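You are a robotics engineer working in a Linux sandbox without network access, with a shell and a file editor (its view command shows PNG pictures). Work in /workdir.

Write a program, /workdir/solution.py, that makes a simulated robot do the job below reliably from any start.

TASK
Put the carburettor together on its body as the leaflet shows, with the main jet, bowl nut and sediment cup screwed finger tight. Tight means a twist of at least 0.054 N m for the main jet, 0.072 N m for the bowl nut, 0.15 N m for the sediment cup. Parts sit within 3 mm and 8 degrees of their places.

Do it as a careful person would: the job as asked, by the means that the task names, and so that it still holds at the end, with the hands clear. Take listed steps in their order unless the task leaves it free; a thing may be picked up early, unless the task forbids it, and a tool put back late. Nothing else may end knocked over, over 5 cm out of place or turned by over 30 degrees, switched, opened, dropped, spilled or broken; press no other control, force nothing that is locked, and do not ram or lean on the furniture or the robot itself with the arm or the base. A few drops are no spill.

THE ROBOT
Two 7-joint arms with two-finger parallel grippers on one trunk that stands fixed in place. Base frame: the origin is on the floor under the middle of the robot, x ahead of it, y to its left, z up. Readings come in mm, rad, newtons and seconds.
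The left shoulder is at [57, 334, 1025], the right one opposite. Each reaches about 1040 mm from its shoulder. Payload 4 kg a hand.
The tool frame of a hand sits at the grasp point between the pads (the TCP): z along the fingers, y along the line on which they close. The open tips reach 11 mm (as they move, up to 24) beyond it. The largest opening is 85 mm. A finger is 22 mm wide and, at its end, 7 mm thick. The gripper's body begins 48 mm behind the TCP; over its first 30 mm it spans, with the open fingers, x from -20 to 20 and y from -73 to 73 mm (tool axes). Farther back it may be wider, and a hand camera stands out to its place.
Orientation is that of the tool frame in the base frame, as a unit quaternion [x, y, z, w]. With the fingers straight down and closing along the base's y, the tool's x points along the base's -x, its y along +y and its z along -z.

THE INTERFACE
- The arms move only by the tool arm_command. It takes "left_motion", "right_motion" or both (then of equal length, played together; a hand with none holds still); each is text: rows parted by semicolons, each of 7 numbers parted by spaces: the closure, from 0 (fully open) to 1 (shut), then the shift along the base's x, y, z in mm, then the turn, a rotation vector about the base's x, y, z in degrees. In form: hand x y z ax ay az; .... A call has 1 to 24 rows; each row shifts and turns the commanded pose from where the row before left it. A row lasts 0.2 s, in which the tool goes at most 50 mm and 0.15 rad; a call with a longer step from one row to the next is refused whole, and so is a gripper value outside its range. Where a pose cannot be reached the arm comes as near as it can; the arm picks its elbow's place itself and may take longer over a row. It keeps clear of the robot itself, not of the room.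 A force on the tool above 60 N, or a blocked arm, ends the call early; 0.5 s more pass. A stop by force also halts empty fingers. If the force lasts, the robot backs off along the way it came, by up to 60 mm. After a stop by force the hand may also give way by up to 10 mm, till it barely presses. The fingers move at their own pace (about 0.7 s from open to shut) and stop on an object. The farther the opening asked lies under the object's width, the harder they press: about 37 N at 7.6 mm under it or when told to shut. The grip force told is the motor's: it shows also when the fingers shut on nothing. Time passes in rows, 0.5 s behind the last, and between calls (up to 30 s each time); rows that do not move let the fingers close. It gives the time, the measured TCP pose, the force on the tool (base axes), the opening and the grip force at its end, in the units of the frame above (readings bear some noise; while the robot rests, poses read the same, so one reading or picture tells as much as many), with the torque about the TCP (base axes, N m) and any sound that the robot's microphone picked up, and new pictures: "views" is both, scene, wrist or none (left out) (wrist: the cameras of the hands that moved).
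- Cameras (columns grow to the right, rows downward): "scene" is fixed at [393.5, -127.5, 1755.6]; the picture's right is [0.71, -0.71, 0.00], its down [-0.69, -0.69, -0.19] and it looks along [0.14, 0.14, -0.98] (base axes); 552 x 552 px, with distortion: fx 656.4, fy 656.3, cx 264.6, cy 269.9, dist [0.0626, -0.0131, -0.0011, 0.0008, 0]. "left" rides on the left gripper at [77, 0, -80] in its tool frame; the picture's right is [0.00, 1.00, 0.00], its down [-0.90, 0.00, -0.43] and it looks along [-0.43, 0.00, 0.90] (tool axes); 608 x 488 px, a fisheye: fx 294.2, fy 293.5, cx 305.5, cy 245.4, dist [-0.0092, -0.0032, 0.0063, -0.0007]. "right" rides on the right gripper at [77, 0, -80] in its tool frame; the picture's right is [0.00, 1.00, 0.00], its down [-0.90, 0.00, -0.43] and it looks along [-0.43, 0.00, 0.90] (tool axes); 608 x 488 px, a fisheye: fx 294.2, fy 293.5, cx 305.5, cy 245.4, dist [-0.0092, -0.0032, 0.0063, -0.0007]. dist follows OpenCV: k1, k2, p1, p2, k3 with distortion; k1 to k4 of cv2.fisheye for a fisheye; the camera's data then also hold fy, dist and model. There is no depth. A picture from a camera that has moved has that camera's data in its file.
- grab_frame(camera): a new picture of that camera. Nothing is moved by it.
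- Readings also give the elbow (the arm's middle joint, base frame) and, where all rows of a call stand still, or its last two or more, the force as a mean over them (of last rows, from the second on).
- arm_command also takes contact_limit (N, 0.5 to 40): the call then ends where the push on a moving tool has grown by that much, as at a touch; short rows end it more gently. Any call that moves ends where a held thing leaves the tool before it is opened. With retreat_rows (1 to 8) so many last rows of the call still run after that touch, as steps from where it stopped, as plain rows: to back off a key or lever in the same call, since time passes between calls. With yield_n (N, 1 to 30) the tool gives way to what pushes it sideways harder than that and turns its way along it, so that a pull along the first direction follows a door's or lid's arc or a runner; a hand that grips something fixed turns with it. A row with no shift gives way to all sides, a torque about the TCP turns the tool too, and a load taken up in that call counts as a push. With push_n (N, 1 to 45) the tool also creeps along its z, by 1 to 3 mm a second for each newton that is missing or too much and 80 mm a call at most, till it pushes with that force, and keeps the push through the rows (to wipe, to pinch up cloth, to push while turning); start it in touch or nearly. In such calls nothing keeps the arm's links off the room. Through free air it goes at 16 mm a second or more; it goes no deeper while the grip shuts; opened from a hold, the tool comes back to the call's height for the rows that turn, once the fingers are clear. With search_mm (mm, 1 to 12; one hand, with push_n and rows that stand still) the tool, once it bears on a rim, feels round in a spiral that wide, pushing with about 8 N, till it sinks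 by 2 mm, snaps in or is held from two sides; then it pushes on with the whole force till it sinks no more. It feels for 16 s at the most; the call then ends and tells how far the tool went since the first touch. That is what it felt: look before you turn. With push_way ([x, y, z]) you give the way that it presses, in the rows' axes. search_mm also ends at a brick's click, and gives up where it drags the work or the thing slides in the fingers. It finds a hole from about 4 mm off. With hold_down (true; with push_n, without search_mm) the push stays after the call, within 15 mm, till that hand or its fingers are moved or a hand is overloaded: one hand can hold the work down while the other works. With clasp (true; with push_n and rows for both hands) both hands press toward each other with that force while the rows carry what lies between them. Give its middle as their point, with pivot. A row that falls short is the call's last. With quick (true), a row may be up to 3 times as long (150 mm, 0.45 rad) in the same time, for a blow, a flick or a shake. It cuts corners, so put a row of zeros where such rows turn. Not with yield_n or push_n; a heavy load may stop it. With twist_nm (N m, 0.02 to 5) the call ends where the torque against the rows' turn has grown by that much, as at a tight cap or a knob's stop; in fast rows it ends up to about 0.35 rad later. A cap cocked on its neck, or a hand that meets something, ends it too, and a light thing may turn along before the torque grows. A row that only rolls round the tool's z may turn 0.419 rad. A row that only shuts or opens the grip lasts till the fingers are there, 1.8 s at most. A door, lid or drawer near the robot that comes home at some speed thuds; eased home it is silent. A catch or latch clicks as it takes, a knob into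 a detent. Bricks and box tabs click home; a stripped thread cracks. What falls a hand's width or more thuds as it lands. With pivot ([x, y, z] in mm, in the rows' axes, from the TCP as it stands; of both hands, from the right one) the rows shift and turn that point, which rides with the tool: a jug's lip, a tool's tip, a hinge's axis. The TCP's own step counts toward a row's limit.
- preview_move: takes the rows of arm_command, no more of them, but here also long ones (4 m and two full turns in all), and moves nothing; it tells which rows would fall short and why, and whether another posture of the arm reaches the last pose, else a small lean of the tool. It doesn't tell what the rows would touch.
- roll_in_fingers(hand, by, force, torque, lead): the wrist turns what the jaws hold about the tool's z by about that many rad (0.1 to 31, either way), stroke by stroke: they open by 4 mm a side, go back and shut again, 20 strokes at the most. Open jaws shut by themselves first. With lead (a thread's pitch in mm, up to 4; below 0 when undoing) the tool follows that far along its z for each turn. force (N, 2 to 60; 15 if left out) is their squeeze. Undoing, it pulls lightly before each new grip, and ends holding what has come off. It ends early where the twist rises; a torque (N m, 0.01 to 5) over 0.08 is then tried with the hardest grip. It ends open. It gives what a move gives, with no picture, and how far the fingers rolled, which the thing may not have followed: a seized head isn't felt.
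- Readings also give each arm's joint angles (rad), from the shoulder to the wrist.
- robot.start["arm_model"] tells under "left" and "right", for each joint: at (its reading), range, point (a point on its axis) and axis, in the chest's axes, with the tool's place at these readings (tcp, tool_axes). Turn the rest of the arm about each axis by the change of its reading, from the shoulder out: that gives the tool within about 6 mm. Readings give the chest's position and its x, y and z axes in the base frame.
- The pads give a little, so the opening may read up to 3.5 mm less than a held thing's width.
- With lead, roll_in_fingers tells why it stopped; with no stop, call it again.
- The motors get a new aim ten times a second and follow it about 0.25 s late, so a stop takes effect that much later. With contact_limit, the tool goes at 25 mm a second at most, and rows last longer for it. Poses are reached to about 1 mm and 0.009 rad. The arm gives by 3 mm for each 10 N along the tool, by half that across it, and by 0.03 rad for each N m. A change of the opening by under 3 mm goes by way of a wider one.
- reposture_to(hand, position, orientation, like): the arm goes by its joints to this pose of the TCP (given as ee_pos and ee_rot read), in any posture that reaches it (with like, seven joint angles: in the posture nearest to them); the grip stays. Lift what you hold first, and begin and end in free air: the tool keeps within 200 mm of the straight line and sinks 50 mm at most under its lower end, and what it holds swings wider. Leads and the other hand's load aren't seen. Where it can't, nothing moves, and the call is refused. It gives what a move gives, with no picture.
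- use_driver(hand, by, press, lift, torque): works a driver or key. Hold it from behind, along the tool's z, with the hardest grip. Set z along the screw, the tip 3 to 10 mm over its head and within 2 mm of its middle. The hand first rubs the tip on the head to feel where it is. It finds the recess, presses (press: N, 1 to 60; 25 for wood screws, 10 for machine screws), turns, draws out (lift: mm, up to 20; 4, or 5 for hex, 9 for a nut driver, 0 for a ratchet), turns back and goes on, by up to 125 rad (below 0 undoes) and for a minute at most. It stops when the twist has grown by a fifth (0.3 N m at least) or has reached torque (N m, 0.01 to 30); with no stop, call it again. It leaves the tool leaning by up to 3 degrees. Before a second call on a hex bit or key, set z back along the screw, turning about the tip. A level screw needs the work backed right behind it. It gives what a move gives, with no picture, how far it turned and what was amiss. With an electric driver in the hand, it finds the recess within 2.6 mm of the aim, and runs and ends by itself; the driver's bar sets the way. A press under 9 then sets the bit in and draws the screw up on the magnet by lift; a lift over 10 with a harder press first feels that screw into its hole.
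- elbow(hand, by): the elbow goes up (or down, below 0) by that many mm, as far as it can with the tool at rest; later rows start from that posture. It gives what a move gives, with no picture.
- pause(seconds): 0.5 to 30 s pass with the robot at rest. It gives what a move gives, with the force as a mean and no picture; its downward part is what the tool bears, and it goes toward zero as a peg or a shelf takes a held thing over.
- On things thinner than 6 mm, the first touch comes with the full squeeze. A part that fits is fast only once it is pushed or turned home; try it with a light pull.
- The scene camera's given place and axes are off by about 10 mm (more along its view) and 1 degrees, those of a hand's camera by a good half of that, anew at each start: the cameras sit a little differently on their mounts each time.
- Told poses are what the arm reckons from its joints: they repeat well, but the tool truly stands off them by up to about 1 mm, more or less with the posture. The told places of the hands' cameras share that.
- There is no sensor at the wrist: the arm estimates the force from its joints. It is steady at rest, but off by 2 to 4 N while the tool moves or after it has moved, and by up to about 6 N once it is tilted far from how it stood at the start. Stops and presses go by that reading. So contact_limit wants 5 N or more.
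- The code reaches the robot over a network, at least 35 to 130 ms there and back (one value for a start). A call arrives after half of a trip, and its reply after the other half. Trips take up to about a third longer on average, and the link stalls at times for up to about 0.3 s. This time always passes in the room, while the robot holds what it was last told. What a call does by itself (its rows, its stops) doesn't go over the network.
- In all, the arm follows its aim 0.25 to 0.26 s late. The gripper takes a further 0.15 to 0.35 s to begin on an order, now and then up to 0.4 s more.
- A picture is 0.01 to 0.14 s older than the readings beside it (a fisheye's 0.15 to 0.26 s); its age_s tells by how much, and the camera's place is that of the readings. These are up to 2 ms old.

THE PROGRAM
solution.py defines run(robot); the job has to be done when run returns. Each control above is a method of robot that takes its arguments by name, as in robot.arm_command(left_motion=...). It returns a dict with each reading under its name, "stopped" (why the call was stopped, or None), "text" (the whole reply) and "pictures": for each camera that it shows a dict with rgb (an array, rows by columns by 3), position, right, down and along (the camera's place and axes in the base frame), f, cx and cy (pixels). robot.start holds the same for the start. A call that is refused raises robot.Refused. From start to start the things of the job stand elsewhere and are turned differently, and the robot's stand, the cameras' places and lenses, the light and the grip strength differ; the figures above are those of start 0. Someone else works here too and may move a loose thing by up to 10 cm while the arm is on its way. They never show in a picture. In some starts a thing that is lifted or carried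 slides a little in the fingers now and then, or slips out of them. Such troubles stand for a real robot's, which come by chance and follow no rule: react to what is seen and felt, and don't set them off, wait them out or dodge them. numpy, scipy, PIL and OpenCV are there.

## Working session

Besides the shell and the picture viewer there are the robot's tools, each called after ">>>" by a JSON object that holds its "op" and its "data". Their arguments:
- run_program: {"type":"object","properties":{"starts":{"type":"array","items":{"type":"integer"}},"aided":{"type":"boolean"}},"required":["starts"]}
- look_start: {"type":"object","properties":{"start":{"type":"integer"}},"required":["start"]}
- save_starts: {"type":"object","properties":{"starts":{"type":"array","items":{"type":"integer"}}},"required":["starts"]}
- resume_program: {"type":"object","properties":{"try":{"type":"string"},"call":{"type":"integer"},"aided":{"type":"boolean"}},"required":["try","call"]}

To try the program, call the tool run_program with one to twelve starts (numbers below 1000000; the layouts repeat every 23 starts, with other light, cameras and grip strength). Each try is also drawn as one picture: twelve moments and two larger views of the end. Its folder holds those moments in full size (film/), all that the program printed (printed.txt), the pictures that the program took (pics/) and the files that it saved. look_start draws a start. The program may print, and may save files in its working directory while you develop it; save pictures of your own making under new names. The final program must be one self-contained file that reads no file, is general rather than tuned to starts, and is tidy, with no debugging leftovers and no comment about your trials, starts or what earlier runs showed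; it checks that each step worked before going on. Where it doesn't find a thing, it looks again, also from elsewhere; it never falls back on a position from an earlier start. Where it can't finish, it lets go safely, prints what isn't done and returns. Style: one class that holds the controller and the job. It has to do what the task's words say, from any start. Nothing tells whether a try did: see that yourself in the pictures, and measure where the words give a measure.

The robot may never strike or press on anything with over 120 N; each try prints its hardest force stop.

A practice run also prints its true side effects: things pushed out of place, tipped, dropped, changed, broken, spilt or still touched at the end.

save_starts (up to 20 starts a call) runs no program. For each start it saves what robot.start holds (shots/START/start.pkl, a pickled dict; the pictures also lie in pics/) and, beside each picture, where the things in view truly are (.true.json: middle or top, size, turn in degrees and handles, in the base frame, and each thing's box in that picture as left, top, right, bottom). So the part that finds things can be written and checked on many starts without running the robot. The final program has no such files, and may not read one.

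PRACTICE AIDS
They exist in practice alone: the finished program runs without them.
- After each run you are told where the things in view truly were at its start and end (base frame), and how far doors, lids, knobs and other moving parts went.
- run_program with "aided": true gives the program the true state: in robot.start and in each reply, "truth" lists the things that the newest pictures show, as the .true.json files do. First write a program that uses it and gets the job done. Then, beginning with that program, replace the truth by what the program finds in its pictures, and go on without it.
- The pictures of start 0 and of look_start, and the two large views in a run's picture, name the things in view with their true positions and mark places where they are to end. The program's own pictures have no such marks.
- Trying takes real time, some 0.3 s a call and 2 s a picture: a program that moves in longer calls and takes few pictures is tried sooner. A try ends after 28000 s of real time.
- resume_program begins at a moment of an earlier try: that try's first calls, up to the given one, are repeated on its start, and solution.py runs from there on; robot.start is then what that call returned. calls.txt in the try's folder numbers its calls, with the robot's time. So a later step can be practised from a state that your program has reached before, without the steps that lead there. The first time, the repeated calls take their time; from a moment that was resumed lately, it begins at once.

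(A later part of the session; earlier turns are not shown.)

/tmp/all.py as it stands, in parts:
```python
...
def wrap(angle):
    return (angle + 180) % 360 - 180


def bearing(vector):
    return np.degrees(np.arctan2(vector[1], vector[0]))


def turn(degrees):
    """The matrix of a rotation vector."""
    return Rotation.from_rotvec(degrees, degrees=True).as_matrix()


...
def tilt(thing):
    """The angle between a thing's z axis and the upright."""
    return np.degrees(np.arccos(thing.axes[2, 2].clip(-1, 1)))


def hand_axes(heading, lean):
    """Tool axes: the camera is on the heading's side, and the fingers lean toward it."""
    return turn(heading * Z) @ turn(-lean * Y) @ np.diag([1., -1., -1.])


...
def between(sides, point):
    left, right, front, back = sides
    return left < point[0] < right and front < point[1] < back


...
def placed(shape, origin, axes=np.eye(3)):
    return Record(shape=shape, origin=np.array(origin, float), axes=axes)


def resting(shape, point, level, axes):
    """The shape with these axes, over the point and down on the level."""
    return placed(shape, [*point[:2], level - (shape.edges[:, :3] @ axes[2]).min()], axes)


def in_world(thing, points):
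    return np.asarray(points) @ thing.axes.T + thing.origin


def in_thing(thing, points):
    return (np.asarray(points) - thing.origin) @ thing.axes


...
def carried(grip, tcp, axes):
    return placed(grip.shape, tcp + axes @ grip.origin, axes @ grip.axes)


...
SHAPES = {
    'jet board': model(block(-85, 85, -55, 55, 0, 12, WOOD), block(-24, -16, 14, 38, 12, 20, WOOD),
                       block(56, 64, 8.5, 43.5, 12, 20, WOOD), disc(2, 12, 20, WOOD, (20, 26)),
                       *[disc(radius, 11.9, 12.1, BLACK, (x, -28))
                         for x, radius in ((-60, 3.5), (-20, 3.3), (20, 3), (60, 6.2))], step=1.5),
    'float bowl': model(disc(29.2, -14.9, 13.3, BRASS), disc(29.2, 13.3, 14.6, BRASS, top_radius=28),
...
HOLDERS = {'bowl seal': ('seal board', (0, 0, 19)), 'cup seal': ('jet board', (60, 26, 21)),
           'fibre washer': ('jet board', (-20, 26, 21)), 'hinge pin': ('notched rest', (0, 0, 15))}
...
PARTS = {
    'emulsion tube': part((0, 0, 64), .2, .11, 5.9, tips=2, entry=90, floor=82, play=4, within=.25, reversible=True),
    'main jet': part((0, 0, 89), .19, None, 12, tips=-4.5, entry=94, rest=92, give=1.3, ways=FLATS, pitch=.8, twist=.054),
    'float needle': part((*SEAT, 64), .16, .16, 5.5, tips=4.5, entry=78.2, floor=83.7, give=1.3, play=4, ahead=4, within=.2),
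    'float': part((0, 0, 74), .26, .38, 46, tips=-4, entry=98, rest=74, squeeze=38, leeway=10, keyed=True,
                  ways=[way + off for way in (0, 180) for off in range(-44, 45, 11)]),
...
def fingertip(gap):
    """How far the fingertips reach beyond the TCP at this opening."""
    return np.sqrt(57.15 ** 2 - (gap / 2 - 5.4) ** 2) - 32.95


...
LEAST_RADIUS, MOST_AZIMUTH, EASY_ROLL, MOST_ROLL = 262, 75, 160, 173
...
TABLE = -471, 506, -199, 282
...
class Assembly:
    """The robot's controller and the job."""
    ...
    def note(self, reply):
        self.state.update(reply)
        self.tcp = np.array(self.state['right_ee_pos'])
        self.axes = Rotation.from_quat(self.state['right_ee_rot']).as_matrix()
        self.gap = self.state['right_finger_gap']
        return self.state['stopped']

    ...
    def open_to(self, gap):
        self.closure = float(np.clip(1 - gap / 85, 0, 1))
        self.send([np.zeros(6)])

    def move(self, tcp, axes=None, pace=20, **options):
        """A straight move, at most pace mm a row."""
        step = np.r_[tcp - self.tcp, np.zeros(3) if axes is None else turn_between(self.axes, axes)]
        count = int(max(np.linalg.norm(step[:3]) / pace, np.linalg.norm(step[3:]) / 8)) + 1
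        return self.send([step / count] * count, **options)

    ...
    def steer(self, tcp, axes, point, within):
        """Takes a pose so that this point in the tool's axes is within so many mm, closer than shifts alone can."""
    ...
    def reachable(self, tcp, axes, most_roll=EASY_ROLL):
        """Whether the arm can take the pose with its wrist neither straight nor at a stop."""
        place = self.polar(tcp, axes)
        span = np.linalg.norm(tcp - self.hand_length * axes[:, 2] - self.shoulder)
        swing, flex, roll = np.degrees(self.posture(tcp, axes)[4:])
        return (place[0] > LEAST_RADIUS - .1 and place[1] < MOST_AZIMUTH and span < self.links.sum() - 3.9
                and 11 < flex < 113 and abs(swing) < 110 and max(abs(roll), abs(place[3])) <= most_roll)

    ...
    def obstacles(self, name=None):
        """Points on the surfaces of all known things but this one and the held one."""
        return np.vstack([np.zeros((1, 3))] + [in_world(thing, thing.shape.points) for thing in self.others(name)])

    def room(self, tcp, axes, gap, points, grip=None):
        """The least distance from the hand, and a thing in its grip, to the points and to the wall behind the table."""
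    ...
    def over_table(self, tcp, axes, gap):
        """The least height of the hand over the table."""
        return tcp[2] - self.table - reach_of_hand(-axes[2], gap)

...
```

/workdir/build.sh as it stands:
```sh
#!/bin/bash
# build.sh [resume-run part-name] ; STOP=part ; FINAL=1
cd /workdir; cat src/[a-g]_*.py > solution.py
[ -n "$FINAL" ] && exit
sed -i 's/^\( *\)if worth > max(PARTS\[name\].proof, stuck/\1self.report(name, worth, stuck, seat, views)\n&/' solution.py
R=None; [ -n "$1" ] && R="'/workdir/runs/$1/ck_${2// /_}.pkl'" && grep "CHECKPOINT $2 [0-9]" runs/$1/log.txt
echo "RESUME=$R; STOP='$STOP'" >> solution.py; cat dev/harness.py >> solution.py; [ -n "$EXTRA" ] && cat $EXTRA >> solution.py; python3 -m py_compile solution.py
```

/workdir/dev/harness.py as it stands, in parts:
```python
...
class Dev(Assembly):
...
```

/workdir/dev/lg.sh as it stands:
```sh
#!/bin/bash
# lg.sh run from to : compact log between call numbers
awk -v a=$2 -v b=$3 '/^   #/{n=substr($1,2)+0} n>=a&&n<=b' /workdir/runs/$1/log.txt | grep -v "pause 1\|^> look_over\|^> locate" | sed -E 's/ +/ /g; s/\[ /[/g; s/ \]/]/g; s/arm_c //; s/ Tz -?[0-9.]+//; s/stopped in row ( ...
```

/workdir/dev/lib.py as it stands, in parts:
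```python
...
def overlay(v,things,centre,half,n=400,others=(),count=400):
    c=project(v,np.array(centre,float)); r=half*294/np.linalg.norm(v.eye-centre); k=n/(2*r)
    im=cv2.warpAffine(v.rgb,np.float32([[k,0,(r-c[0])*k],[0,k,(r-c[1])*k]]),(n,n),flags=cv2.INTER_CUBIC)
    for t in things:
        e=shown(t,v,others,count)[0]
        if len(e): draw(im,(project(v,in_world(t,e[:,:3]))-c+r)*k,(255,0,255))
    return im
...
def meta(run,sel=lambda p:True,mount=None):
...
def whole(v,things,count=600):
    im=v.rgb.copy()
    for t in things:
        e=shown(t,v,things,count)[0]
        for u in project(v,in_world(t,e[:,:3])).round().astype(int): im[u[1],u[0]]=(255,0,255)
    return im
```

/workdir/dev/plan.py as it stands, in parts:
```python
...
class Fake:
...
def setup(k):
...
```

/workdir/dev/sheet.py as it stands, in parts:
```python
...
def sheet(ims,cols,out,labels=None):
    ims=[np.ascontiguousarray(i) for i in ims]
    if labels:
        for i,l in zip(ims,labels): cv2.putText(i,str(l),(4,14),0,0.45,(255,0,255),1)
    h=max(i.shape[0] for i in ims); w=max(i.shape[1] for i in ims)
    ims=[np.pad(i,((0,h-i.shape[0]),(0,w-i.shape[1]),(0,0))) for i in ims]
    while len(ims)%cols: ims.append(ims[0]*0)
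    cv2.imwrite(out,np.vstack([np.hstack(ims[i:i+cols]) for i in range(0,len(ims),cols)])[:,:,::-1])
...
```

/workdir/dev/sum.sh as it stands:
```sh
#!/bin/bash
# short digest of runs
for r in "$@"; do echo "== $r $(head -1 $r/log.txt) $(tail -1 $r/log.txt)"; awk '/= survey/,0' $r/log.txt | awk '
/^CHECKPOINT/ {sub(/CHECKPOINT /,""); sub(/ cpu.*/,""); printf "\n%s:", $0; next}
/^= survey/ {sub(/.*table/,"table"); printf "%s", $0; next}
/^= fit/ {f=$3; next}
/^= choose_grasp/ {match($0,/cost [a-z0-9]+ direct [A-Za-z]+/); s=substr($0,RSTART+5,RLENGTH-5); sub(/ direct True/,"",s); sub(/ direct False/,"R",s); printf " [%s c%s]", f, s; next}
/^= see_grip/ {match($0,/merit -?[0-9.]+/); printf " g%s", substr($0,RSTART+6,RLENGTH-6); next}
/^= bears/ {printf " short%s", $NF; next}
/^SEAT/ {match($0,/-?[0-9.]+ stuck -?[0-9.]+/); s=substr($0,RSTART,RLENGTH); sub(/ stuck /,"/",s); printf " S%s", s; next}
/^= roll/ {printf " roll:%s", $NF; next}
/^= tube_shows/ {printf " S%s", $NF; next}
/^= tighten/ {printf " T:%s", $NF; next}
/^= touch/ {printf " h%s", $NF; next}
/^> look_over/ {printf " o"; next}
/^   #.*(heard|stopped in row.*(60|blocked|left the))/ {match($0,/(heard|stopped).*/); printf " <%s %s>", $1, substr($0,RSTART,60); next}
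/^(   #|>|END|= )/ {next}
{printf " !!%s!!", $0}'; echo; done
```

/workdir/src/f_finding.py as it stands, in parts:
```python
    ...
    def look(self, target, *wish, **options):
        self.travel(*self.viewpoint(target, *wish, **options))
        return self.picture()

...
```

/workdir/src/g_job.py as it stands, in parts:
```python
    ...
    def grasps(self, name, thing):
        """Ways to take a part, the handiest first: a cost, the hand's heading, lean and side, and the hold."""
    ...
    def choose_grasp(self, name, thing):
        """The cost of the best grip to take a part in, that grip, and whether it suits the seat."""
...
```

```bash
cd /workdir; for s in 72 73 75 78 80 82 84 85 89; do dev/sum.sh runs/046_start$s | grep "==\|!!\|<" | cut -c1-500; done
```

```text
== runs/046_start72 BEGIN 10:19:52 END cpu 238 real 2578
bowl seal 297: [0.65 c17] g0.58 <#317 stopped in row 13 (right hand): the held thing left the tool> !!bowl seal: it slipped out of the fingers!! o [0.62 c204R] g0.56 [0.62 c118R] [0.62 c118R] [0.62 c118R] [0.62 c118R] [0.62 c117R] [0.62 c117R] [0.62 c118R] [0.62 c117R] [0.62 c117R] [0.62 c118R] [0.62 c118R] [0.62 c117R] o [0.70 c20] <#383 stopped in row 5 (right hand): the held thing left the tool;> !!bowl seal: it slipped out of the fingers!! [0.72 c20] g0.63 g0.52 g0.55 S0.54/0.54
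sediment cup 704: [0.45 c50R] g0.34 [0.39 c0] g0.30 g0.20 g0.19 roll:True T:True h0.30 !!The carburettor is together.!!
== runs/046_start73 BEGIN 10:19:21 END cpu 181 real 2295
sediment cup 590: [0.41 c0] g0.29 g0.20 g0.21 short0.2 roll:True T:True h0.10 !!The carburettor is together.!!
== runs/046_start75 BEGIN 10:20:28 END cpu 439 real 2870
emulsion tube 57: [0.22 c25] !!emulsion tube: it has been moved!! [0.25 c37] !!emulsion tube: it has been moved!! o o o o o o o o o o o o o o [-0.02 c53] !!emulsion tube: it has been moved!! [0.26 c57R] !!emulsion tube: it has been moved!! [0.26 c63R] g0.07 [0.37 c0] g0.22 g0.16 g0.18 STrue
sediment cup 676: [0.40 c0] g0.29 g0.20 g0.18 roll:True T:True h0.20 !!The carburettor is together.!!
== runs/046_start78 BEGIN 10:19:50 END cpu 230 real 2463
hinge pin 264: [0.24 c1] g0.26 g0.42 g0.31 short4.3 g0.32 short4.7 g0.28 short4.5 g0.31 short4.2 g0.26 short4.7 g0.34 short4.4 g0.27 short4.1 g0.27 short5.8 !!hinge pin: it does not go in!! [0.31 c22] g0.52 g0.41 g0.41 S0.23/0.21
sediment cup 665: [0.37 c0] g0.27 g0.22 g0.16 roll:True T:True h-0.10 !!The carburettor is together.!!
== runs/046_start80 BEGIN 10:20:24 END cpu 237 real 2404
bowl seal 329: [0.65 c16] g0.54 g0.58 g0.56 <#374 stopped in row 2 (right hand): the held thing left the tool;> S0.55/0.57
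sediment cup 612: [0.40 c0] g0.24 g0.22 g0.22 roll:True T:True h0.00 !!The carburettor is together.!!
== runs/046_start82 BEGIN 10:19:52 END cpu 178 real 2241
emulsion tube 56: [0.31 c12] !!emulsion tube: it has been moved!! [0.33 c12] g0.23 g0.17 g0.20 STrue
sediment cup 567: [0.34 c0] g0.27 g0.20 g0.15 roll:True T:True h0.15 !!The carburettor is together.!!
== runs/046_start84 BEGIN 10:19:21 END cpu 225 real 2584
float 273: [0.47 c3] g0.46 !!float: it has slid in the fingers!! [0.50 c2] g0.37 g0.37 g0.39 S0.46/0.45
sediment cup 668: [0.41 c0] g0.33 g0.26 g0.24 roll:True T:True h0.50 !!The carburettor is together.!!
== runs/046_start85 BEGIN 10:19:51 END cpu 242 real 2526
sediment cup 610: [0.39 c0] g0.24 g0.22 g0.20 roll:True T:True h0.10 !!The carburettor is together.!!
== runs/046_start89 BEGIN 10:20:25 END cpu 199 real 2459
sediment cup 583: [0.38 c0] g0.27 !!sediment cup: it has slid in the fingers!! [0.42 c0] g0.29 g0.23 g0.20 short0.5 roll:True T:True h0.00 !!The carburettor is together.!!
```

```bash
cd /workdir; dev/lg.sh 046_start69 141 190 | cut -c1-230
```

```text
 #141 357 2 [684.8 36. 892.1] [45.1 3.3] F [1.5 0.4 -0.1] g 0.0 26.1 
= touch [3. -2. 102.8] 0.16
CHECKPOINT needle 141 cpu 113 real 913
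 #142 359 1 [684.8 36.3 891.9] [45.1 3.3] F [1.2 0.1 0.9] g 60.1 0.0 
 #143 361 8 [625.6 98.9 819.6] [82.6 -0.3] F [1. 0.8 3.4] g 60.1 0.1 
 #146 366 14 [626.3 99.2 818.6] [-8.1 -0.3] F [0.7 1.1 2.2] g 60.1 0.1 
= fit 0.34 needle at [626.77 98.92 749.75] tilt 0
= choose_grasp needle cost 1 direct True (array([4. , -0. , 28.64]), array([-0., 0.]))
> pick needle
 #149 371 5 [622.1 99. 803.7] [-0.3 0.5] F [-0.3 0.5 0.5] g 60.1 0.1 
 #150 372 1 [622.8 99. 804.] [-0.3 0.5] F [-0.5 0. 0.5] g 16.5 0.1 
 #151 373 1 [622.4 98.8 792.1] [-0.3 -0.2] F [2.3 -0.8 1.7] g 16.5 0.1 
 #154 376 7 cl [623. 99.6 777.9] [-0.3 0.] F [0.7 -0.8 1.8] g 15.8 0.2 
 #155 377 1 [621.8 98.9 777.5] [-0.3 -0.1] F [1.7 -1. 1.8] g 15.8 0.0 
 #156 379 1 [622.1 99.1 778.3] [-0.3 0.] F [0.9 1.7 1.5] g 5.6 34.9 
 #158 381 4 [622.3 99.2 784.4] [-0.3 0.] F [-0.1 -0.4 -1.4] g 5.6 34.6 
 #159 382 3 [622.3 98.9 803.3] [-0.3 0.] F [2.1 0.8 1.] g 5.6 35.0 
= see_grip [4.31 -0.01 28.44] [-0. 0.] merit 0.27 needle at [626.51 98.77 774.36] tilt 0
> insert needle
 #162 388 12 [664.7 20.9 869.1] [44.8 0.1] F [0.3 -1.3 3.7] g 5.6 35.3 
= see_grip [4.18 -0. 28.43] [0. 0.] merit 0.29 needle at [667.34 24.05 839.57] tilt 0
 #165 392 7 cl [665.5 22. 855.4] [44.8 0.] F [1.6 -0.9 1.7] g 5.6 34.5 
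= see_grip [4.1 -0. 28.42] [-0. -0.] merit 0.18 needle at [668.41 24.89 827.08] tilt 0
 #168 395 4 cl [665.5 21.9 847.4] [44.8 0.] F [0.3 -1.1 1.4] g 5.6 35.0 
 #169 396 1 [664.8 21. 847.4] [44.8 -0.9] F [0.6 -1.3 -0.2] g 5.6 34.9 
 #170 397 1 [664.1 20.9 847.] [44.8 0.1] F [-0.1 -0.8 0.6] g 5.6 34.6 
 #171 398 1 [665.6 21.7 847.7] [44.8 0.1] F [0.7 0.6 2.4] g 5.6 34.8 
 #172 399 1 [665.6 21.7 847.2] [44.8 -0.8] F [0.4 -0.4 0.7] g 5.6 34.5 
 #173 400 1 [665.6 21.8 847.5] [44.8 -0.9] F [1.3 0.5 0.8] g 5.6 35.0 
 #174 400 1 [665.6 21.8 847.4] [44.8 -0.9] F [1.6 1. 1.2] g 5.6 34.8 
 #175 401 1 [664.4 21.2 847.4] [44.8 -0.9] F [2.2 0.7 0.8] g 5.6 34.9 
 #176 402 1 [664.2 21. 847.3] [44.8 -0.] F [0.9 -0.1 0.9] g 5.6 35.2 
 #177 403 1 [665.4 21.7 847.7] [44.8 -0.] F [2.3 -0.4 0.9] g 5.6 34.8 
 #178 404 1 [664.9 20.9 848.7] [44.8 -0.5] F [2.8 0.9 1.7] g 5.6 35.1 
 #179 405 1 [665.8 21.4 846.4] [44.8 -0.6] F [0.5 0.9 1.9] g 5.6 35.5 
 #180 406 1 [665.1 20.9 848.3] [44.8 -0.5] F [1.3 0.1 1.1] g 5.6 34.5 
 #181 406 1 [664.4 22.2 847.8] [44.8 -0.6] F [0.5 -0.2 2.3] g 5.6 34.9 
 #182 407 1 [665. 20.9 847.4] [44.8 -0.6] F [0.7 0.8 2.5] g 5.6 35.1 
 #183 408 1 [665. 20.7 847.5] [44.8 0.1] F [-1.3 1. 1.8] g 5.6 34.9 
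 #184 409 1 [665.3 21.3 847.5] [44.8 0.8] F [-0.1 -0.2 1.] g 5.6 34.9 
 #185 410 1 [665. 20.9 846.7] [44.8 -0.4] F [3.2 -1.1 2.1] g 5.6 35.1 
 #186 411 1 [665.1 21. 847.8] [44.8 -0.3] F [2. -0.2 1.2] g 5.6 34.8 
 #187 412 1 [664.6 21.8 847.7] [44.8 -0.2] F [1.6 -0.3 1.2] g 5.6 34.7 
 #188 412 1 [664.6 21.9 847.8] [44.8 -0.1] F [0. 0.4 -0.6] g 5.6 34.7 
 #189 413 1 [664.6 21.8 847.7] [44.8 -0.3] F [0.3 0.8 -1.1] g 5.6 34.6 
 #190 414 1 [664.5 21.7 847.4] [44.8 -0.1] F [0.5 0.9 0.1] g 5.6 34.2 
```

```bash
cd /workdir/dev; cat > t1.py <<'EOF'
from lib import *
V=meta('046_start69',lambda p:150<p['n']<185)
b=V[-1].things['body']
ims=[overlay(v,[],in_world(b,[0,-15.5,72]),24,380) for v in V]
sheet(ims,4,'/workdir/v/a.png',[v.n for v in V])
EOF
python3 t1.py
```

```text
(no output)
```

View /workdir/v/a.png

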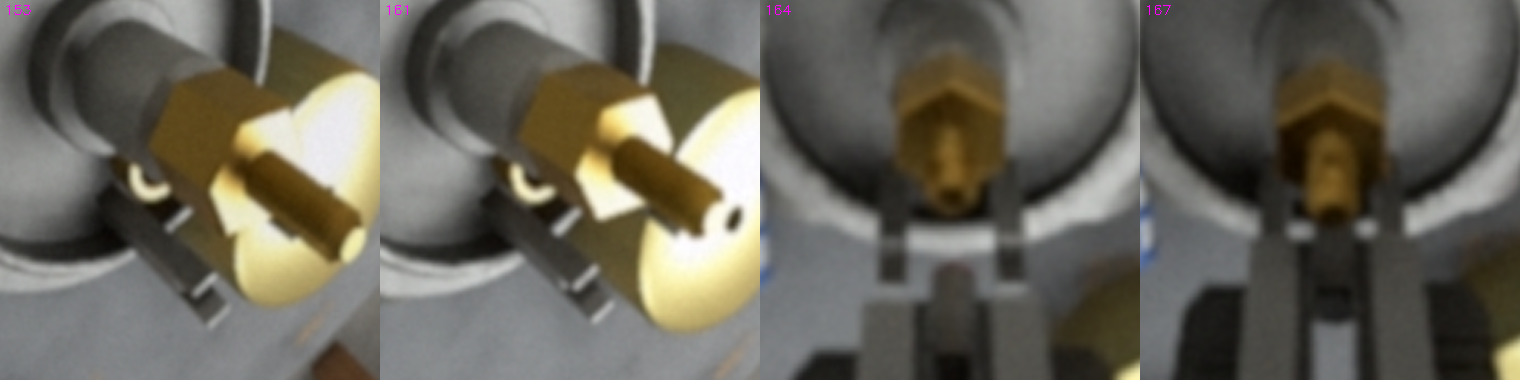

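```bash
cd /workdir; dev/lg.sh 046_start69 190 225 | cut -c1-230; cd dev; cat > t1.py <<'EOF'
from lib import *
V=meta('046_start69',lambda p:190<p['n']<225)[:8]
b=V[-1].things['body']; print(b.origin, in_thing(b,[668,28,810]))
ims=[overlay(v,[],in_world(b,[0,-15.5,72]),24,380) for v in V]
sheet(ims,4,'/workdir/v/a.png',[v.n for v in V])
EOF
python3 t1.py
```

```text
 #190 414 1 [664.5 21.7 847.4] [44.8 -0.1] F [0.5 0.9 0.1] g 5.6 34.2 
 #191 415 1 [664.6 21.8 847.7] [44.8 0.2] F [1.7 0.2 0.1] g 5.6 34.7 
 #192 416 1 [664.7 21.8 847.7] [44.8 -0.1] F [1.2 -0.5 0.8] g 5.6 34.6 
 #193 417 1 [664.7 21.7 847.6] [44.8 -0.1] F [1.1 -0.1 0.8] g 9.9 0.1 
 #194 419 6 [665. 21.5 882.7] [44.8 -0.1] F [0.7 0.5 1.6] g 9.9 0.1 
> seated needle
 #195 422 11 [644.6 30.2 869.3] [-14.6 20.2] F [0.9 0.4 3.1] g 9.9 0.1 
 #198 428 15 [664.8 12.5 872.2] [74.9 9.8] F [0.1 0.8 1.9] g 9.9 0.0 
SEAT needle 0.00 stuck 0.02 (array([-0.56, -0.29, 5.42]), 1) | true False
 #201 432 9 [657. 18.6 873.] [30.6 9.7] F [-1.3 -1.9 0.7] g 9.9 0.0 
SEAT needle -0.02 stuck -0.00 (array([-0.5 , -0.17, 8.6]), 2) | true False
needle: it is not in its seat
> recover
 #204 434 1 [657. 18.4 873.2] [30.6 9.9] F [-0.9 -1.8 1.4] g 13.9 0.1 
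 #205 436 5 [651.8 15. 902.5] [30.6 9.9] F [1. 0.7 0.] g 13.9 0.0 
> seated needle
 #206 439 10 [644.8 31.6 869.1] [-15. 20.] F [-1.2 -0.3 1.9] g 13.9 0.0 
 #209 444 15 [665.4 12.7 872.8] [75.2 10.] F [-0.2 -0.2 0.5] g 13.9 0.1 
SEAT needle -0.04 stuck 0.02 (array([0.27, -0.32, 9.34]), 1) | true False
 #212 448 9 [656.8 17.8 872.8] [30.3 10.1] F [0. -0.9 0.5] g 13.9 0.0 
SEAT needle -0.06 stuck 0.01 (array([0.29, -0.14, 9.96]), 1) | true False
 #215 452 1 [656.7 17.6 872.4] [30.5 10.2] F [-0.8 -1. 0.6] g 59.7 0.0 
 #216 454 8 [668.1 24.4 889.3] [74.8 -0.] F [0.7 -0.1 2.3] g 59.7 0.0 
 #219 459 14 [667.6 24.5 889.5] [-14.6 -0.1] F [0.1 1.2 0.1] g 59.7 0.0 
= fit 0.08 needle at [661.28 33.54 815.8] tilt 0
 #222 468 8 [645.2 11.9 887.4] [30.2 10.] F [0.2 -0.2 1.3] g 59.7 0.1 
= fit 0.18 needle at [706.79 15.74 809.8] tilt 0
= fit 0.19 needle at [708.96 11.86 809.8] tilt 0
= fit 0.22 needle at [830.25 -21.23 749.75] tilt 0
= fit 0.21 needle at [633.81 -161.51 742.45] tilt 90
= fit 0.15 needle at [797.49 5.34 749.75] tilt 0
= fit -0.70 needle at [398.62 25.48 749.75] tilt 0
= fit 0.16 needle at [722.39 -276.93 742.45] tilt 90
= fit -0.81 needle at [781.43 -372.01 742.46] tilt 90
= fit 0.17 needle at [805.58 -134.78 749.75] tilt 0
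= fit 0.18 needle at [680.58 -189.48 749.76] tilt 0
 #225 492 8 [806.7 -18.4 815.6] [-8.1 20.1] F [-0.3 0.9 2.4] g 59.7 0.1 
[678.69  35.27 739.76] [ -2.41 -12.7   70.24]
```

View /workdir/v/a.png

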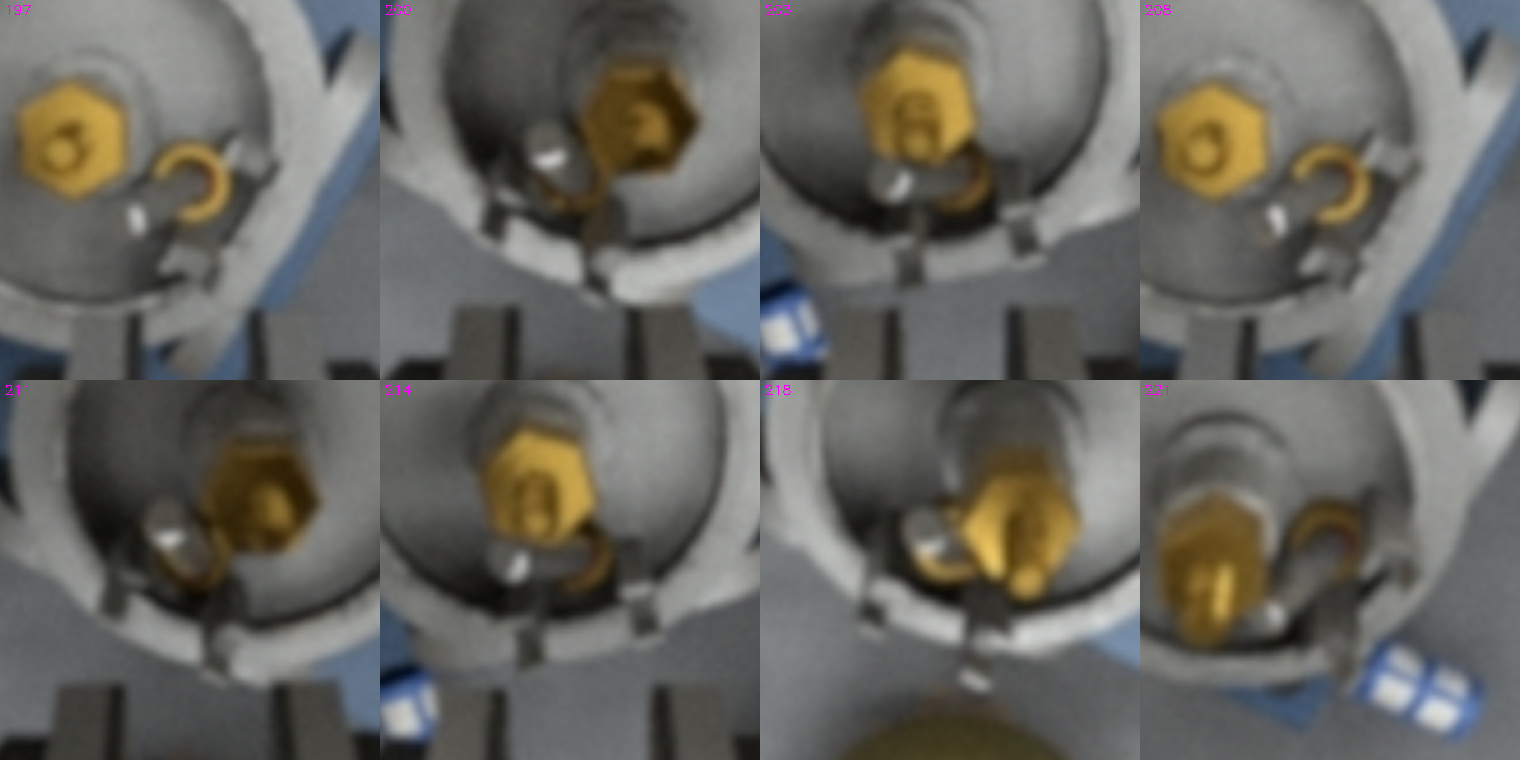

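```bash
cd /workdir; for r in runs/03[0-9]_* runs/04*; do [ -f $r/log.txt ] && awk -v r=$r '/^CHECKPOINT float needle/{on=1} /^CHECKPOINT float [0-9]/{on=0} on&&/^SEAT float needle/{s=s" "$4} on&&/^float needle:/{s=s" !"$4$5$6} END{if(s)print r,substr(s,1,110)}' $r/log.txt; done; cd dev; cat > t1.py <<'EOF'
from lib import *
import plan
V=meta('046_start71'); v=V[-1]
s=Assembly(plan.Fake(2)); s.things=v.things; s.table=s.things['body'].origin[2]
t=s.things['float']; print(t.origin,bearing(t.axes[:,0]),in_thing(s.things['body'],t.origin),{k:in_thing(s.things['body'],x.origin).round() for k,x in s.things.items()})
import collections
C=collections.Counter()
pts=s.obstacles('float')[::5]
for cost,h,lean,side,hold in s.grasps('float',t):
    if hold.cost>3: continue
    axes=hand_axes(h,lean); tcp=in_world(t,hold.tips*Z)-axes@[hold.ahead,side,fingertip(46)]
    if all(s.reachable(tcp-b*axes[:,2]+u*Z,axes,MOST_ROLL) for b,u in ((0,0),(25,0),(0,25))): print(round(wrap(h)),lean,hold.tips,'over %.1f room %.1f'%(s.over_table(tcp,axes,46),s.room(tcp,axes,57,pts)))
cv2.imwrite('../v/a.png',np.hstack([whole(x,list(x.things.values()))[:,:,::-1] for x in V[-2:]]))
EOF
python3 t1.py | head -60
```

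```text
runs/030_start13  0.28 0.21
runs/030_start4  0.25 0.26
runs/031_start2  0.26 0.27
runs/031_start7  0.28 0.32
runs/032_start0  0.27 0.28
runs/032_start16  0.21 0.24
runs/032_start9  0.26 0.26
runs/033_start1  0.24 0.24
runs/033_start10  0.29 0.24
runs/033_start11  0.32 0.30
runs/033_start15  0.25 0.22
runs/033_start19  !fingersmissedit !fingersmissedit !fingersmissedit !hasbeenmoved !fingersmissedit !fingersmissedit !hasbeenmo
runs/033_start8  0.27 0.24
runs/034_start11  0.27
runs/034_start12  0.21
runs/034_start14  0.25
runs/034_start17  0.26
runs/034_start19  0.20
runs/034_start3  0.20
runs/034_start5  0.27
runs/034_start6  0.25
runs/037_start13  0.24
runs/037_start2  0.28
runs/037_start20  0.27
runs/037_start21  !handcannotget !handcannotget !handcannotget !handcannotget !handcannotget !handcannotget !handcannotget !han
runs/037_start22  -0.05 -0.05 !isnotin -0.05 -0.04 !handcannotget !fingersmissedit -0.06 -0.04 !hasbeenmoved !fingersmetsomethi
runs/037_start4  0.20
runs/037_start6  0.26
runs/039_start28  0.23
runs/039_start29  0.27
runs/039_start32  0.25
runs/039_start40  0.26
runs/039_start41  !slippedoutof 0.36
runs/039_start42  0.26
runs/039_start44  0.26
runs/039_start45  0.25
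runs/045_start46  !hasslidin 0.25
runs/045_start47  !DROP 0.19
runs/045_start53  !DROP !hasbeenmoved -0.04 -0.08 !isnotin -0.02 -0.05 !fingersmissedit !fingersmissedit !fingersmissedit !hasb
runs/045_start54  0.24
runs/045_start56  !hasslidin 0.23
runs/045_start57  !hasslidin 0.24
runs/045_start58  0.23
runs/045_start60  0.23
runs/045_start61  0.27
runs/045_start62  0.23
runs/046_start69  0.00 -0.02 !isnotin -0.04 -0.06 !fingersmetsomething !fingersmetsomething !fingersmetsomething !hasbeenmoved 
runs/046_start71  0.23
runs/046_start72  0.23
runs/046_start73  0.25
runs/046_start75  0.19
runs/046_start78  0.21
runs/046_start80  0.27
runs/046_start82  0.24
runs/046_start84  0.27
runs/046_start85  0.23
runs/046_start89  0.22
[595.34 278.66 747.46] -87.79302543192442 [-231.15  113.47    7.8 ] {'body': array([0., 0., 0.]), 'leaflet': array([15., 94.,  0.]), 'jet board': array([-206.,  -27.,    0.]), 'float bowl': array([137.,  32.,  15.]), 'seal board': array([ 100., -108.,    0.]), 'notched rest': array([ -64., -133.,   -0.]), 'bowl seal': array([  99., -108.,   19.]), 'cup seal': array([-147.,    1.,   21.]), 'fibre washer': array([-227.,   -2.,   21.]), 'hinge pin': array([ -61., -133.,   15.]), 'sediment cup': array([208., -69.,  17.]), 'fuel strainer': array([-210., -152.,   11.]), 'bowl nut': array([-178.,   61.,    5.]), 'emulsion tube': array([ 0.,  0., 64.]), 'main jet': array([ 0.,  0., 89.]), 'float needle': array([  0., -15.,  64.]), 'float': array([-231.,  113.,    8.])}
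59 15 -4 over 1.0 room -2.0
81 20 -4 over 0.0 room -4.0
48 15 -4 over 1.0 room -0.3
59 15 -4 over 1.0 room -2.0
70 20 -4 over 0.0 room -4.0
-99 -20 -4 over 0.0 room -4.0
81 20 -4 over 0.0 room -4.0
92 25 -4 over -0.8 room -4.0
48 15 -4 over 1.0 room -0.3
59 20 -4 over 0.0 room -2.0
70 20 -4 over 0.0 room -4.0
81 25 -4 over -0.8 room -4.0
-88 -25 -4 over -0.8 room -4.0
48 20 -4 over 0.0 room 0.0
-99 -20 -4 over 0.0 room -4.0
92 25 -4 over -0.8 room -4.0
59 20 -4 over 0.0 room -2.0
70 25 -4 over -0.8 room -4.0
-99 -25 -4 over -0.8 room -4.0
81 25 -4 over -0.8 room -4.0
92 30 -4 over -1.7 room -4.0
-88 -25 -4 over -0.8 room -4.0
48 20 -4 over 0.0 room 0.0
59 25 -4 over -0.8 room -0.2
-110 -20 -4 over 0.0 room -4.0
70 25 -4 over -0.8 room -4.0
81 30 -4 over -1.7 room -4.0
-88 -30 -4 over -1.7 room -4.0
103 30 -4 over -1.7 room -4.0
48 25 -4 over -0.8 room 0.0
-99 -25 -4 over -0.8 room -4.0
92 30 -4 over -1.7 room -4.0
59 25 -4 over -0.8 room -0.2
70 30 -4 over -1.7 room -3.5
-77 -30 -4 over -1.7 room -4.0
-121 -15 -4 over 1.0 room -2.0
-110 -20 -4 over 0.0 room -4.0
-99 -30 -4 over -1.7 room -4.0
81 30 -4 over -1.7 room -4.0
92 35 -4 over -2.5 room -4.0
-88 -30 -4 over -1.7 room -4.0
103 30 -4 over -1.7 room -4.0
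48 25 -4 over -0.8 room 0.0
59 30 -4 over -1.7 room 0.0
-110 -25 -4 over -0.8 room -4.0
70 30 -4 over -1.7 room -3.5
81 35 -4 over -2.5 room -4.0
-77 -30 -4 over -1.7 room -4.0
-88 -35 -4 over -2.5 room -4.0
103 35 -4 over -2.5 room -4.0
-121 -15 -4 over 1.0 room -2.0
48 30 -4 over -1.7 room 0.0
-99 -30 -4 over -1.7 room -4.0
92 35 -4 over -2.5 room -4.0
59 30 -4 over -1.7 room 0.0
70 35 -4 over -2.5 room -1.4
-77 -35 -4 over -2.5 room -4.0
-121 -20 -4 over 0.0 room -2.0
-110 -25 -4 over -0.8 room -4.0
```

View /workdir/v/a.png

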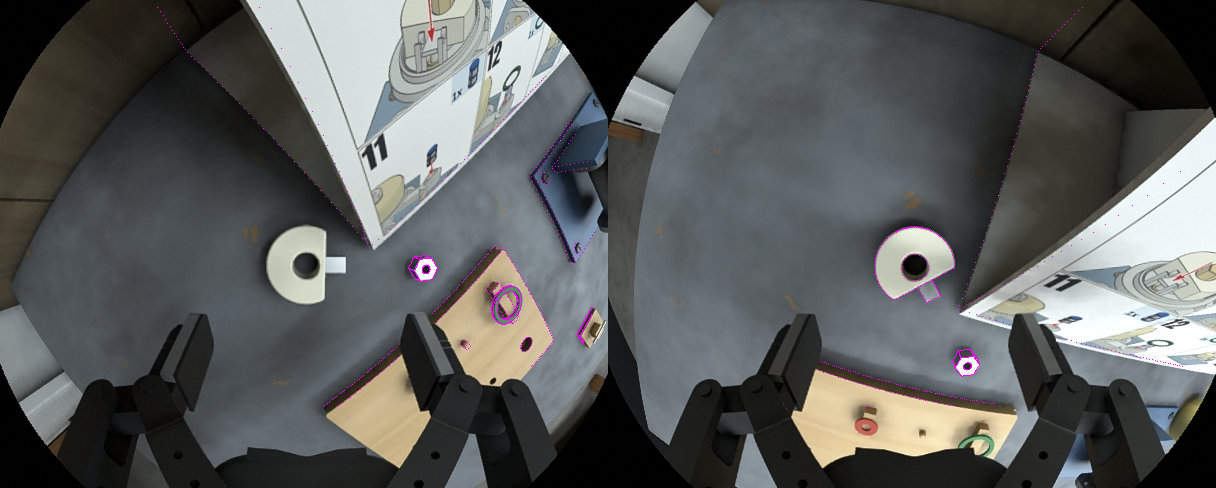

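```bash
cd /workdir/dev; cat > mc.py <<'EOF'
from plan import *
rng=np.random.default_rng(int(sys.argv[1])+100)
N=int(sys.argv[2]); out=[]
for k in range(int(sys.argv[1]),23,2):
    s=setup(k); t0=time.time(); o=[]
    for n in PARTS:
        if n not in s.things: continue
        if n not in HOLDERS:
            t=s.things[n]; pts=s.obstacles(n); pts=pts[pts[:,2]<790]; tree=KDTree(pts[:,:2]); done=0
            while done<N:
                a=rng.uniform(0,360); d=rng.uniform(40,100); R=turn(rng.uniform(-25,25)*Z)@t.axes
                if 15<tilt(t)<80: R=np.eye(3)
                u=resting(t.shape,t.origin+turn(a*Z)@[d,0,0],740,R)
                if tree.query(in_world(u,u.shape.points)[:,:2])[0].min()<8 or not between(np.add(TABLE,[30,-30,30,-30]),in_thing(s.things['body'],u.origin)): continue
                done+=1; s.things[n]=u; c,g,dd=s.choose_grasp(n,u)
                if g is None: o.append('%s %s'%(n,in_thing(s.things['body'],u.origin)[:2].round())); out.append((k,n,u.origin,u.axes))
        s.things.pop(n)
    print(k,'%.0fs'%(time.time()-t0),o,flush=True)
pickle.dump(out,open('/tmp/mc%s.pkl'%sys.argv[1],'wb'))
EOF
(timeout 560 python3 mc.py 0 3 > /tmp/p0 & timeout 560 python3 mc.py 1 3 > /tmp/p1; wait); sort -n /tmp/p0 /tmp/p1; cd ..; tail -32 runs/046_start69/log.txt | cut -c1-200 | grep -v "= fit"
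```

```text
0 52s []
1 54s []
2 32s []
3 34s []
4 18s []
5 50s []
6 6s []
7 15s []
8 7s []
9 16s []
10 59s []
11 26s []
12 33s []
13 14s []
14 21s []
15 39s []
16 61s []
17 68s []
18 5s []
19 6s []
20 15s []
21 23s []
22 24s []
> locate float needle
   #546 1250 arm_c 1  [ 802.9 -160.4  807.2] [-52.9  25.1] F [ 0.3 -3.   0.2] Tz 0.11 g 60.7 0.1 
   #547 1253 arm_c 8  [ 803.4 -167.6  812.4] [-33.7  10.1] F [-1.6 -1.   1.4] Tz 0.15 g 60.7 0.0 
   #548 1254 pause 1  [ 803.3 -167.7  811.9] [-33.7  10.1] F [-1.2 -0.8  2.1] Tz 0.12 g 60.7 0.2 
   #550 1258 arm_c 14  [ 807.6 -184.9  812.1] [56.6 10.2] F [ 2.  -1.5  0.2] Tz 0.07 g 60.7 0.2 
   #551 1259 pause 1  [ 807.5 -184.9  812. ] [56.4 10.1] F [ 2.5 -1.6  0.4] Tz 0.1 g 60.7 0.1 
= choose_grasp float needle cost 52 direct False (array([ 3.22,  0.  , 28.57]), array([40., 10.]))
> pick float needle
   #553 1271 arm_c 5  [ 812.6 -185.7  802.9] [40.5  9.9] F [ 0.4 -0.6  1.4] Tz 0.09 g 60.7 0.1 
   #554 1273 arm_c 1  [ 812.5 -186.   802.2] [40.2  9.9] F [ 0.7 -2.3  0.6] Tz 0.14 g 16.5 0.0 
   #555 1274 arm_c 1  [ 816.3 -185.4  796.3] [40.1  9.9] F [ 0.1 -2.2  9.5] Tz 0.14 g 16.5 1.1 
   #556 1275 pause 1  [ 816.3 -185.4  796.2] [40.  10.2] F [ 0.3 -2.3  9.6] Tz 0.14 g 16.8 0.8 
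float needle: it has been moved
> recover
   #558 1276 arm_c 1  [ 816.2 -185.7  796.1] [40.  10.2] F [ 0.5 -1.2  2.7] Tz 0.11 g 20.5 0.0 
   #559 1278 arm_c 5  [ 810.6 -187.   820.3] [40.  10.1] F [ 0.5 -0.2 -0.9] Tz 0.0 g 20.5 0.1 
> locate float needle
   #560 1280 arm_c 1  [ 810.7 -186.9  820.4] [40.  10.1] F [ 0.2  0.1 -0.5] Tz 0.0 g 60.4 0.1 
   #561 1282 arm_c 3  [ 813.9 -186.3  819.3] [41.1  9.8] F [0.5 1.  0.1] Tz 0.02 g 60.4 0.0 
   #562 1283 pause 1  [ 813.9 -186.1  819.2] [41.1  9.8] F [ 0.2 -0.5  0.7] Tz 0.04 g 60.4 0.0 
   #564 1286 arm_c 10  [ 810.7 -173.6  818.3] [-18.6  10.3] F [ 0.7 -1.   3.2] Tz 0.05 g 60.4 0.1 
   #565 1287 pause 1  [ 810.7 -173.9  818.3] [-18.5  10.3] F [0.7 0.1 2.7] Tz 0.0 g 60.4 0.0 
= choose_grasp float needle cost 52 direct False (array([ 3.22,  0.  , 28.57]), array([-20.,  10.]))
> pick float needle
   #567 1298 arm_c 3  [ 803.7 -180.8  802.6] [-19.6   9.9] F [ 0.3 -0.7  2.7] Tz 0.05 g 60.4 0.1 
   #568 1300 arm_c 1  [ 803.7 -180.6  802.5] [-19.9   9.7] F [ 0.5 -1.5  0.7] Tz 0.02 g 16.8 0.0 
   #569 1301 arm_c 1  [ 806.5 -181.2  794.6] [-19.9  10.2] F [-2.5  0.   6.7] Tz 0.07 g 16.8 0.1 
   #570 1302 pause 1  [ 806.8 -181.1  794.4] [-19.8  10.4] F [-2.  -0.2  6.1] Tz 0.1 g 16.8 0.1 
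float needle: it has been moved
END cpu 497 real 2335
```

```bash
cd /workdir; awk '/^CHECKPOINT float needle/,/not in its seat/' runs/037_start22/log.txt | cut -c1-170 | grep -v "arm_c 1 " | tail -22; cd dev; cat > t1.py <<'EOF'
from lib import *
V=meta('037_start22',lambda p:p['part']=='float needle' and ('insert' in p['stack'] or 'seated' in p['stack']))[:5]
b=V[-1].things['body']
ims=[overlay(v,[],in_world(b,[0,-15.5,72]),24,310) for v in V]
V=meta('046_start69',lambda p:p['part']=='float needle' and ('insert' in p['stack'] or 'see_grip' in p['stack']))[:3]
for v in V: ims.append(overlay(v,[v.things['body'],carried(placed(SHAPES['float needle'],*v.p['grip']),v.p['P'],v.p['R'])],v.p['P']-[0,0,28],24,310,count=200))
sheet(ims,5,'/workdir/v/a.png',list(range(len(ims))))
EOF
python3 t1.py
```

```text
   #170 377 arm_c 3  [597.8  16.2 803.6] [30.6 -0.3] F [0.7 0.2 0.2] Tz -0.21 g 5.6 30.0 
   #171 378 pause 1  [597.9  16.1 803.2] [30.6 -0.3] F [ 1.4  0.1 -0.1] Tz -0.17 g 5.6 29.9 
= see_grip [ 3.98 -0.06 28.45] [-0.2  0. ] merit 0.35 float needle at [601.21  18.03 774.73] tilt 0 | err [ 0.2  0.  -0.3] true tilt 1
> insert float needle
   #173 381 arm_c 11  [664.9 -50.  868.4] [45.1 -0.1] F [0.  0.1 0. ] Tz 0.09 g 5.6 30.1 
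   #174 382 pause 1  [664.8 -49.9 868.4] [45.1 -0.1] F [-0.6 -0.5 -0.1] Tz 0.03 g 5.6 30.2 
= see_grip [ 3.91 -0.08 28.44] [-0.2  0. ] merit 0.36 float needle at [667.45 -47.09 839.95] tilt 0 | err [ 0.4 -0.1 -0.1] true tilt 1
   #176 385 arm_c 8 cl [665.7 -48.2 854.8] [45.1 -0.1] F [-0.1 -0.9  0.7] Tz 0.16 g 5.6 29.9 
   #177 386 pause 1  [665.8 -48.2 855.1] [45.1 -0.1] F [ 0.  -1.   1.4] Tz 0.09 g 5.6 29.6 
= see_grip [ 3.91 -0.07 28.44] [-0.2  0. ] merit 0.09 float needle at [668.46 -45.4  826.65] tilt 0 | err [ 0.5  0.6 -0.4] true tilt 1
   #179 388 arm_c 4 cl [665.1 -49.4 847. ] [44.6 -0.1] F [ 0.7  1.1 -0.4] Tz 0.0 g 5.6 30.0 
   #195 402 arm_c 6  [665.3 -48.3 883.2] [44.7 -1.2] F [ 1.1  0.2 -0.4] Tz -0.13 g 10.0 0.0 
> seated float needle
   #196 405 arm_c 12  [644.9 -38.8 868.9] [-20.  20.] F [ 2.6 -0.2  0.2] Tz -0.03 g 10.0 0.1 
   #197 406 pause 1  [644.8 -38.7 868.9] [-19.9  19.9] F [ 2.8 -0.2  0.3] Tz -0.03 g 10.0 0.0 
   #199 411 arm_c 15  [663.8 -58.  872.7] [70.1 10.4] F [-1.3 -0.5 -0.6] Tz -0.01 g 10.0 0.0 
   #200 412 pause 1  [663.8 -58.  872.7] [70.1 10.4] F [-0.9 -0.7 -0.3] Tz -0.02 g 10.0 0.0 
SEAT float needle -0.05 stuck -0.06 (array([-0.06, -0.05,  8.79]), 3) | true (array([6.84, 3.34, 3.24]), 116)
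   #202 414 arm_c 9  [656.6 -51.1 872.8] [24.5  9.6] F [ 0.  -0.1 -2.7] Tz -0.14 g 10.0 0.0 
   #203 416 pause 1  [656.5 -51.  873.3] [24.5  9.7] F [-0.2 -0.4 -2.1] Tz -0.15 g 10.0 0.0 
SEAT float needle -0.05 stuck -0.07 (array([0.  , 0.29, 7.94]), 1) | true (array([6.84, 3.34, 3.24]), 116)
float needle: it is not in its seat
```

View /workdir/v/a.png

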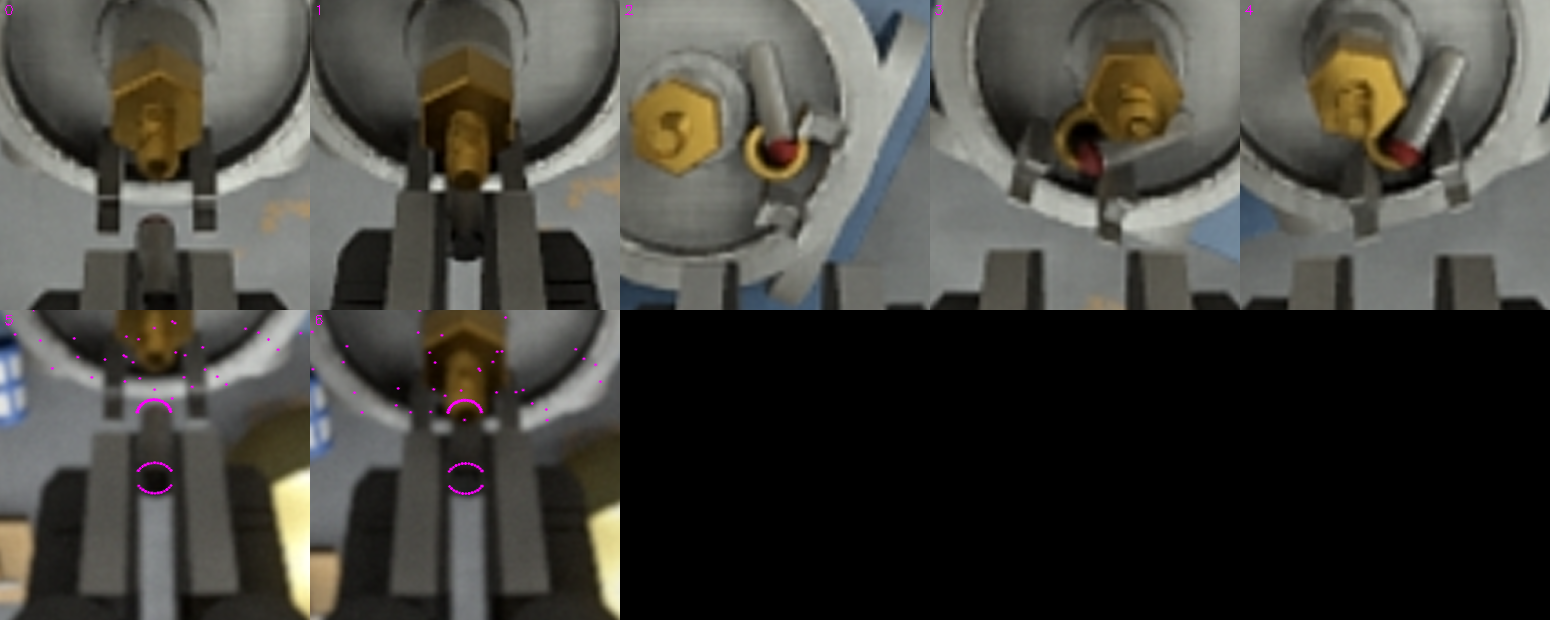

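```bash
cd /workdir; cat > dev/x4.py <<'EOF'

MAXM=99
def xrun(s):
    Q=open('/workdir/dev/queue.txt').read().strip().split('\n'); open('/workdir/dev/queue.txt','w').write('\n'.join(Q[1:])+'\n')
    dx,dy,dz,play=map(float,Q[0].split())
    s.note(s.robot.start); s.closure=1.; body=s.things['body']; s.things.pop('float needle')
    foot=np.array([4.1,0,38.42]); P0=s.tcp+s.axes@foot
    if dx or dy or dz: s.steer(s.tcp+body.axes@[dx,dy,dz],s.axes,foot,.15)
    P=in_thing(body,s.tcp+s.axes@foot)
    s.open_to(s.gap+play); s.move(s.tcp+35*Z,pace=7); s.look(in_world(body,[0,-15.5,64]),-70,10,70)
    T=s.T.get('float needle')
    open('/workdir/dev/results.txt','a').write('%s foot %s -> %s\n'%(Q[0],(P-[0,-15.5,0]).round(2),T and ((in_thing(body,np.array(T['centre'],float))-[0,-15.5,64]).round(1),T['tilt'])))
Dev.run=xrun
EOF
printf '0 0 0 4\n0 -0.6 0 4\n0 -1.2 0 4\n0 -1.8 0 4\n0 0.6 0 4\n' > dev/queue.txt; rm -f dev/results.txt; EXTRA=dev/x4.py ./build.sh 046_start69 "float needle"; sed -n 190,195p runs/046_start69/calls.txt | cut -c1-150
```

```text
CHECKPOINT float needle 141 cpu 113 real 913
190 414.1 s arm_command
191 415.0 s arm_command
192 415.8 s arm_command
193 417.1 s arm_command
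194 419.1 s arm_command
195 422.2 s arm_command
```

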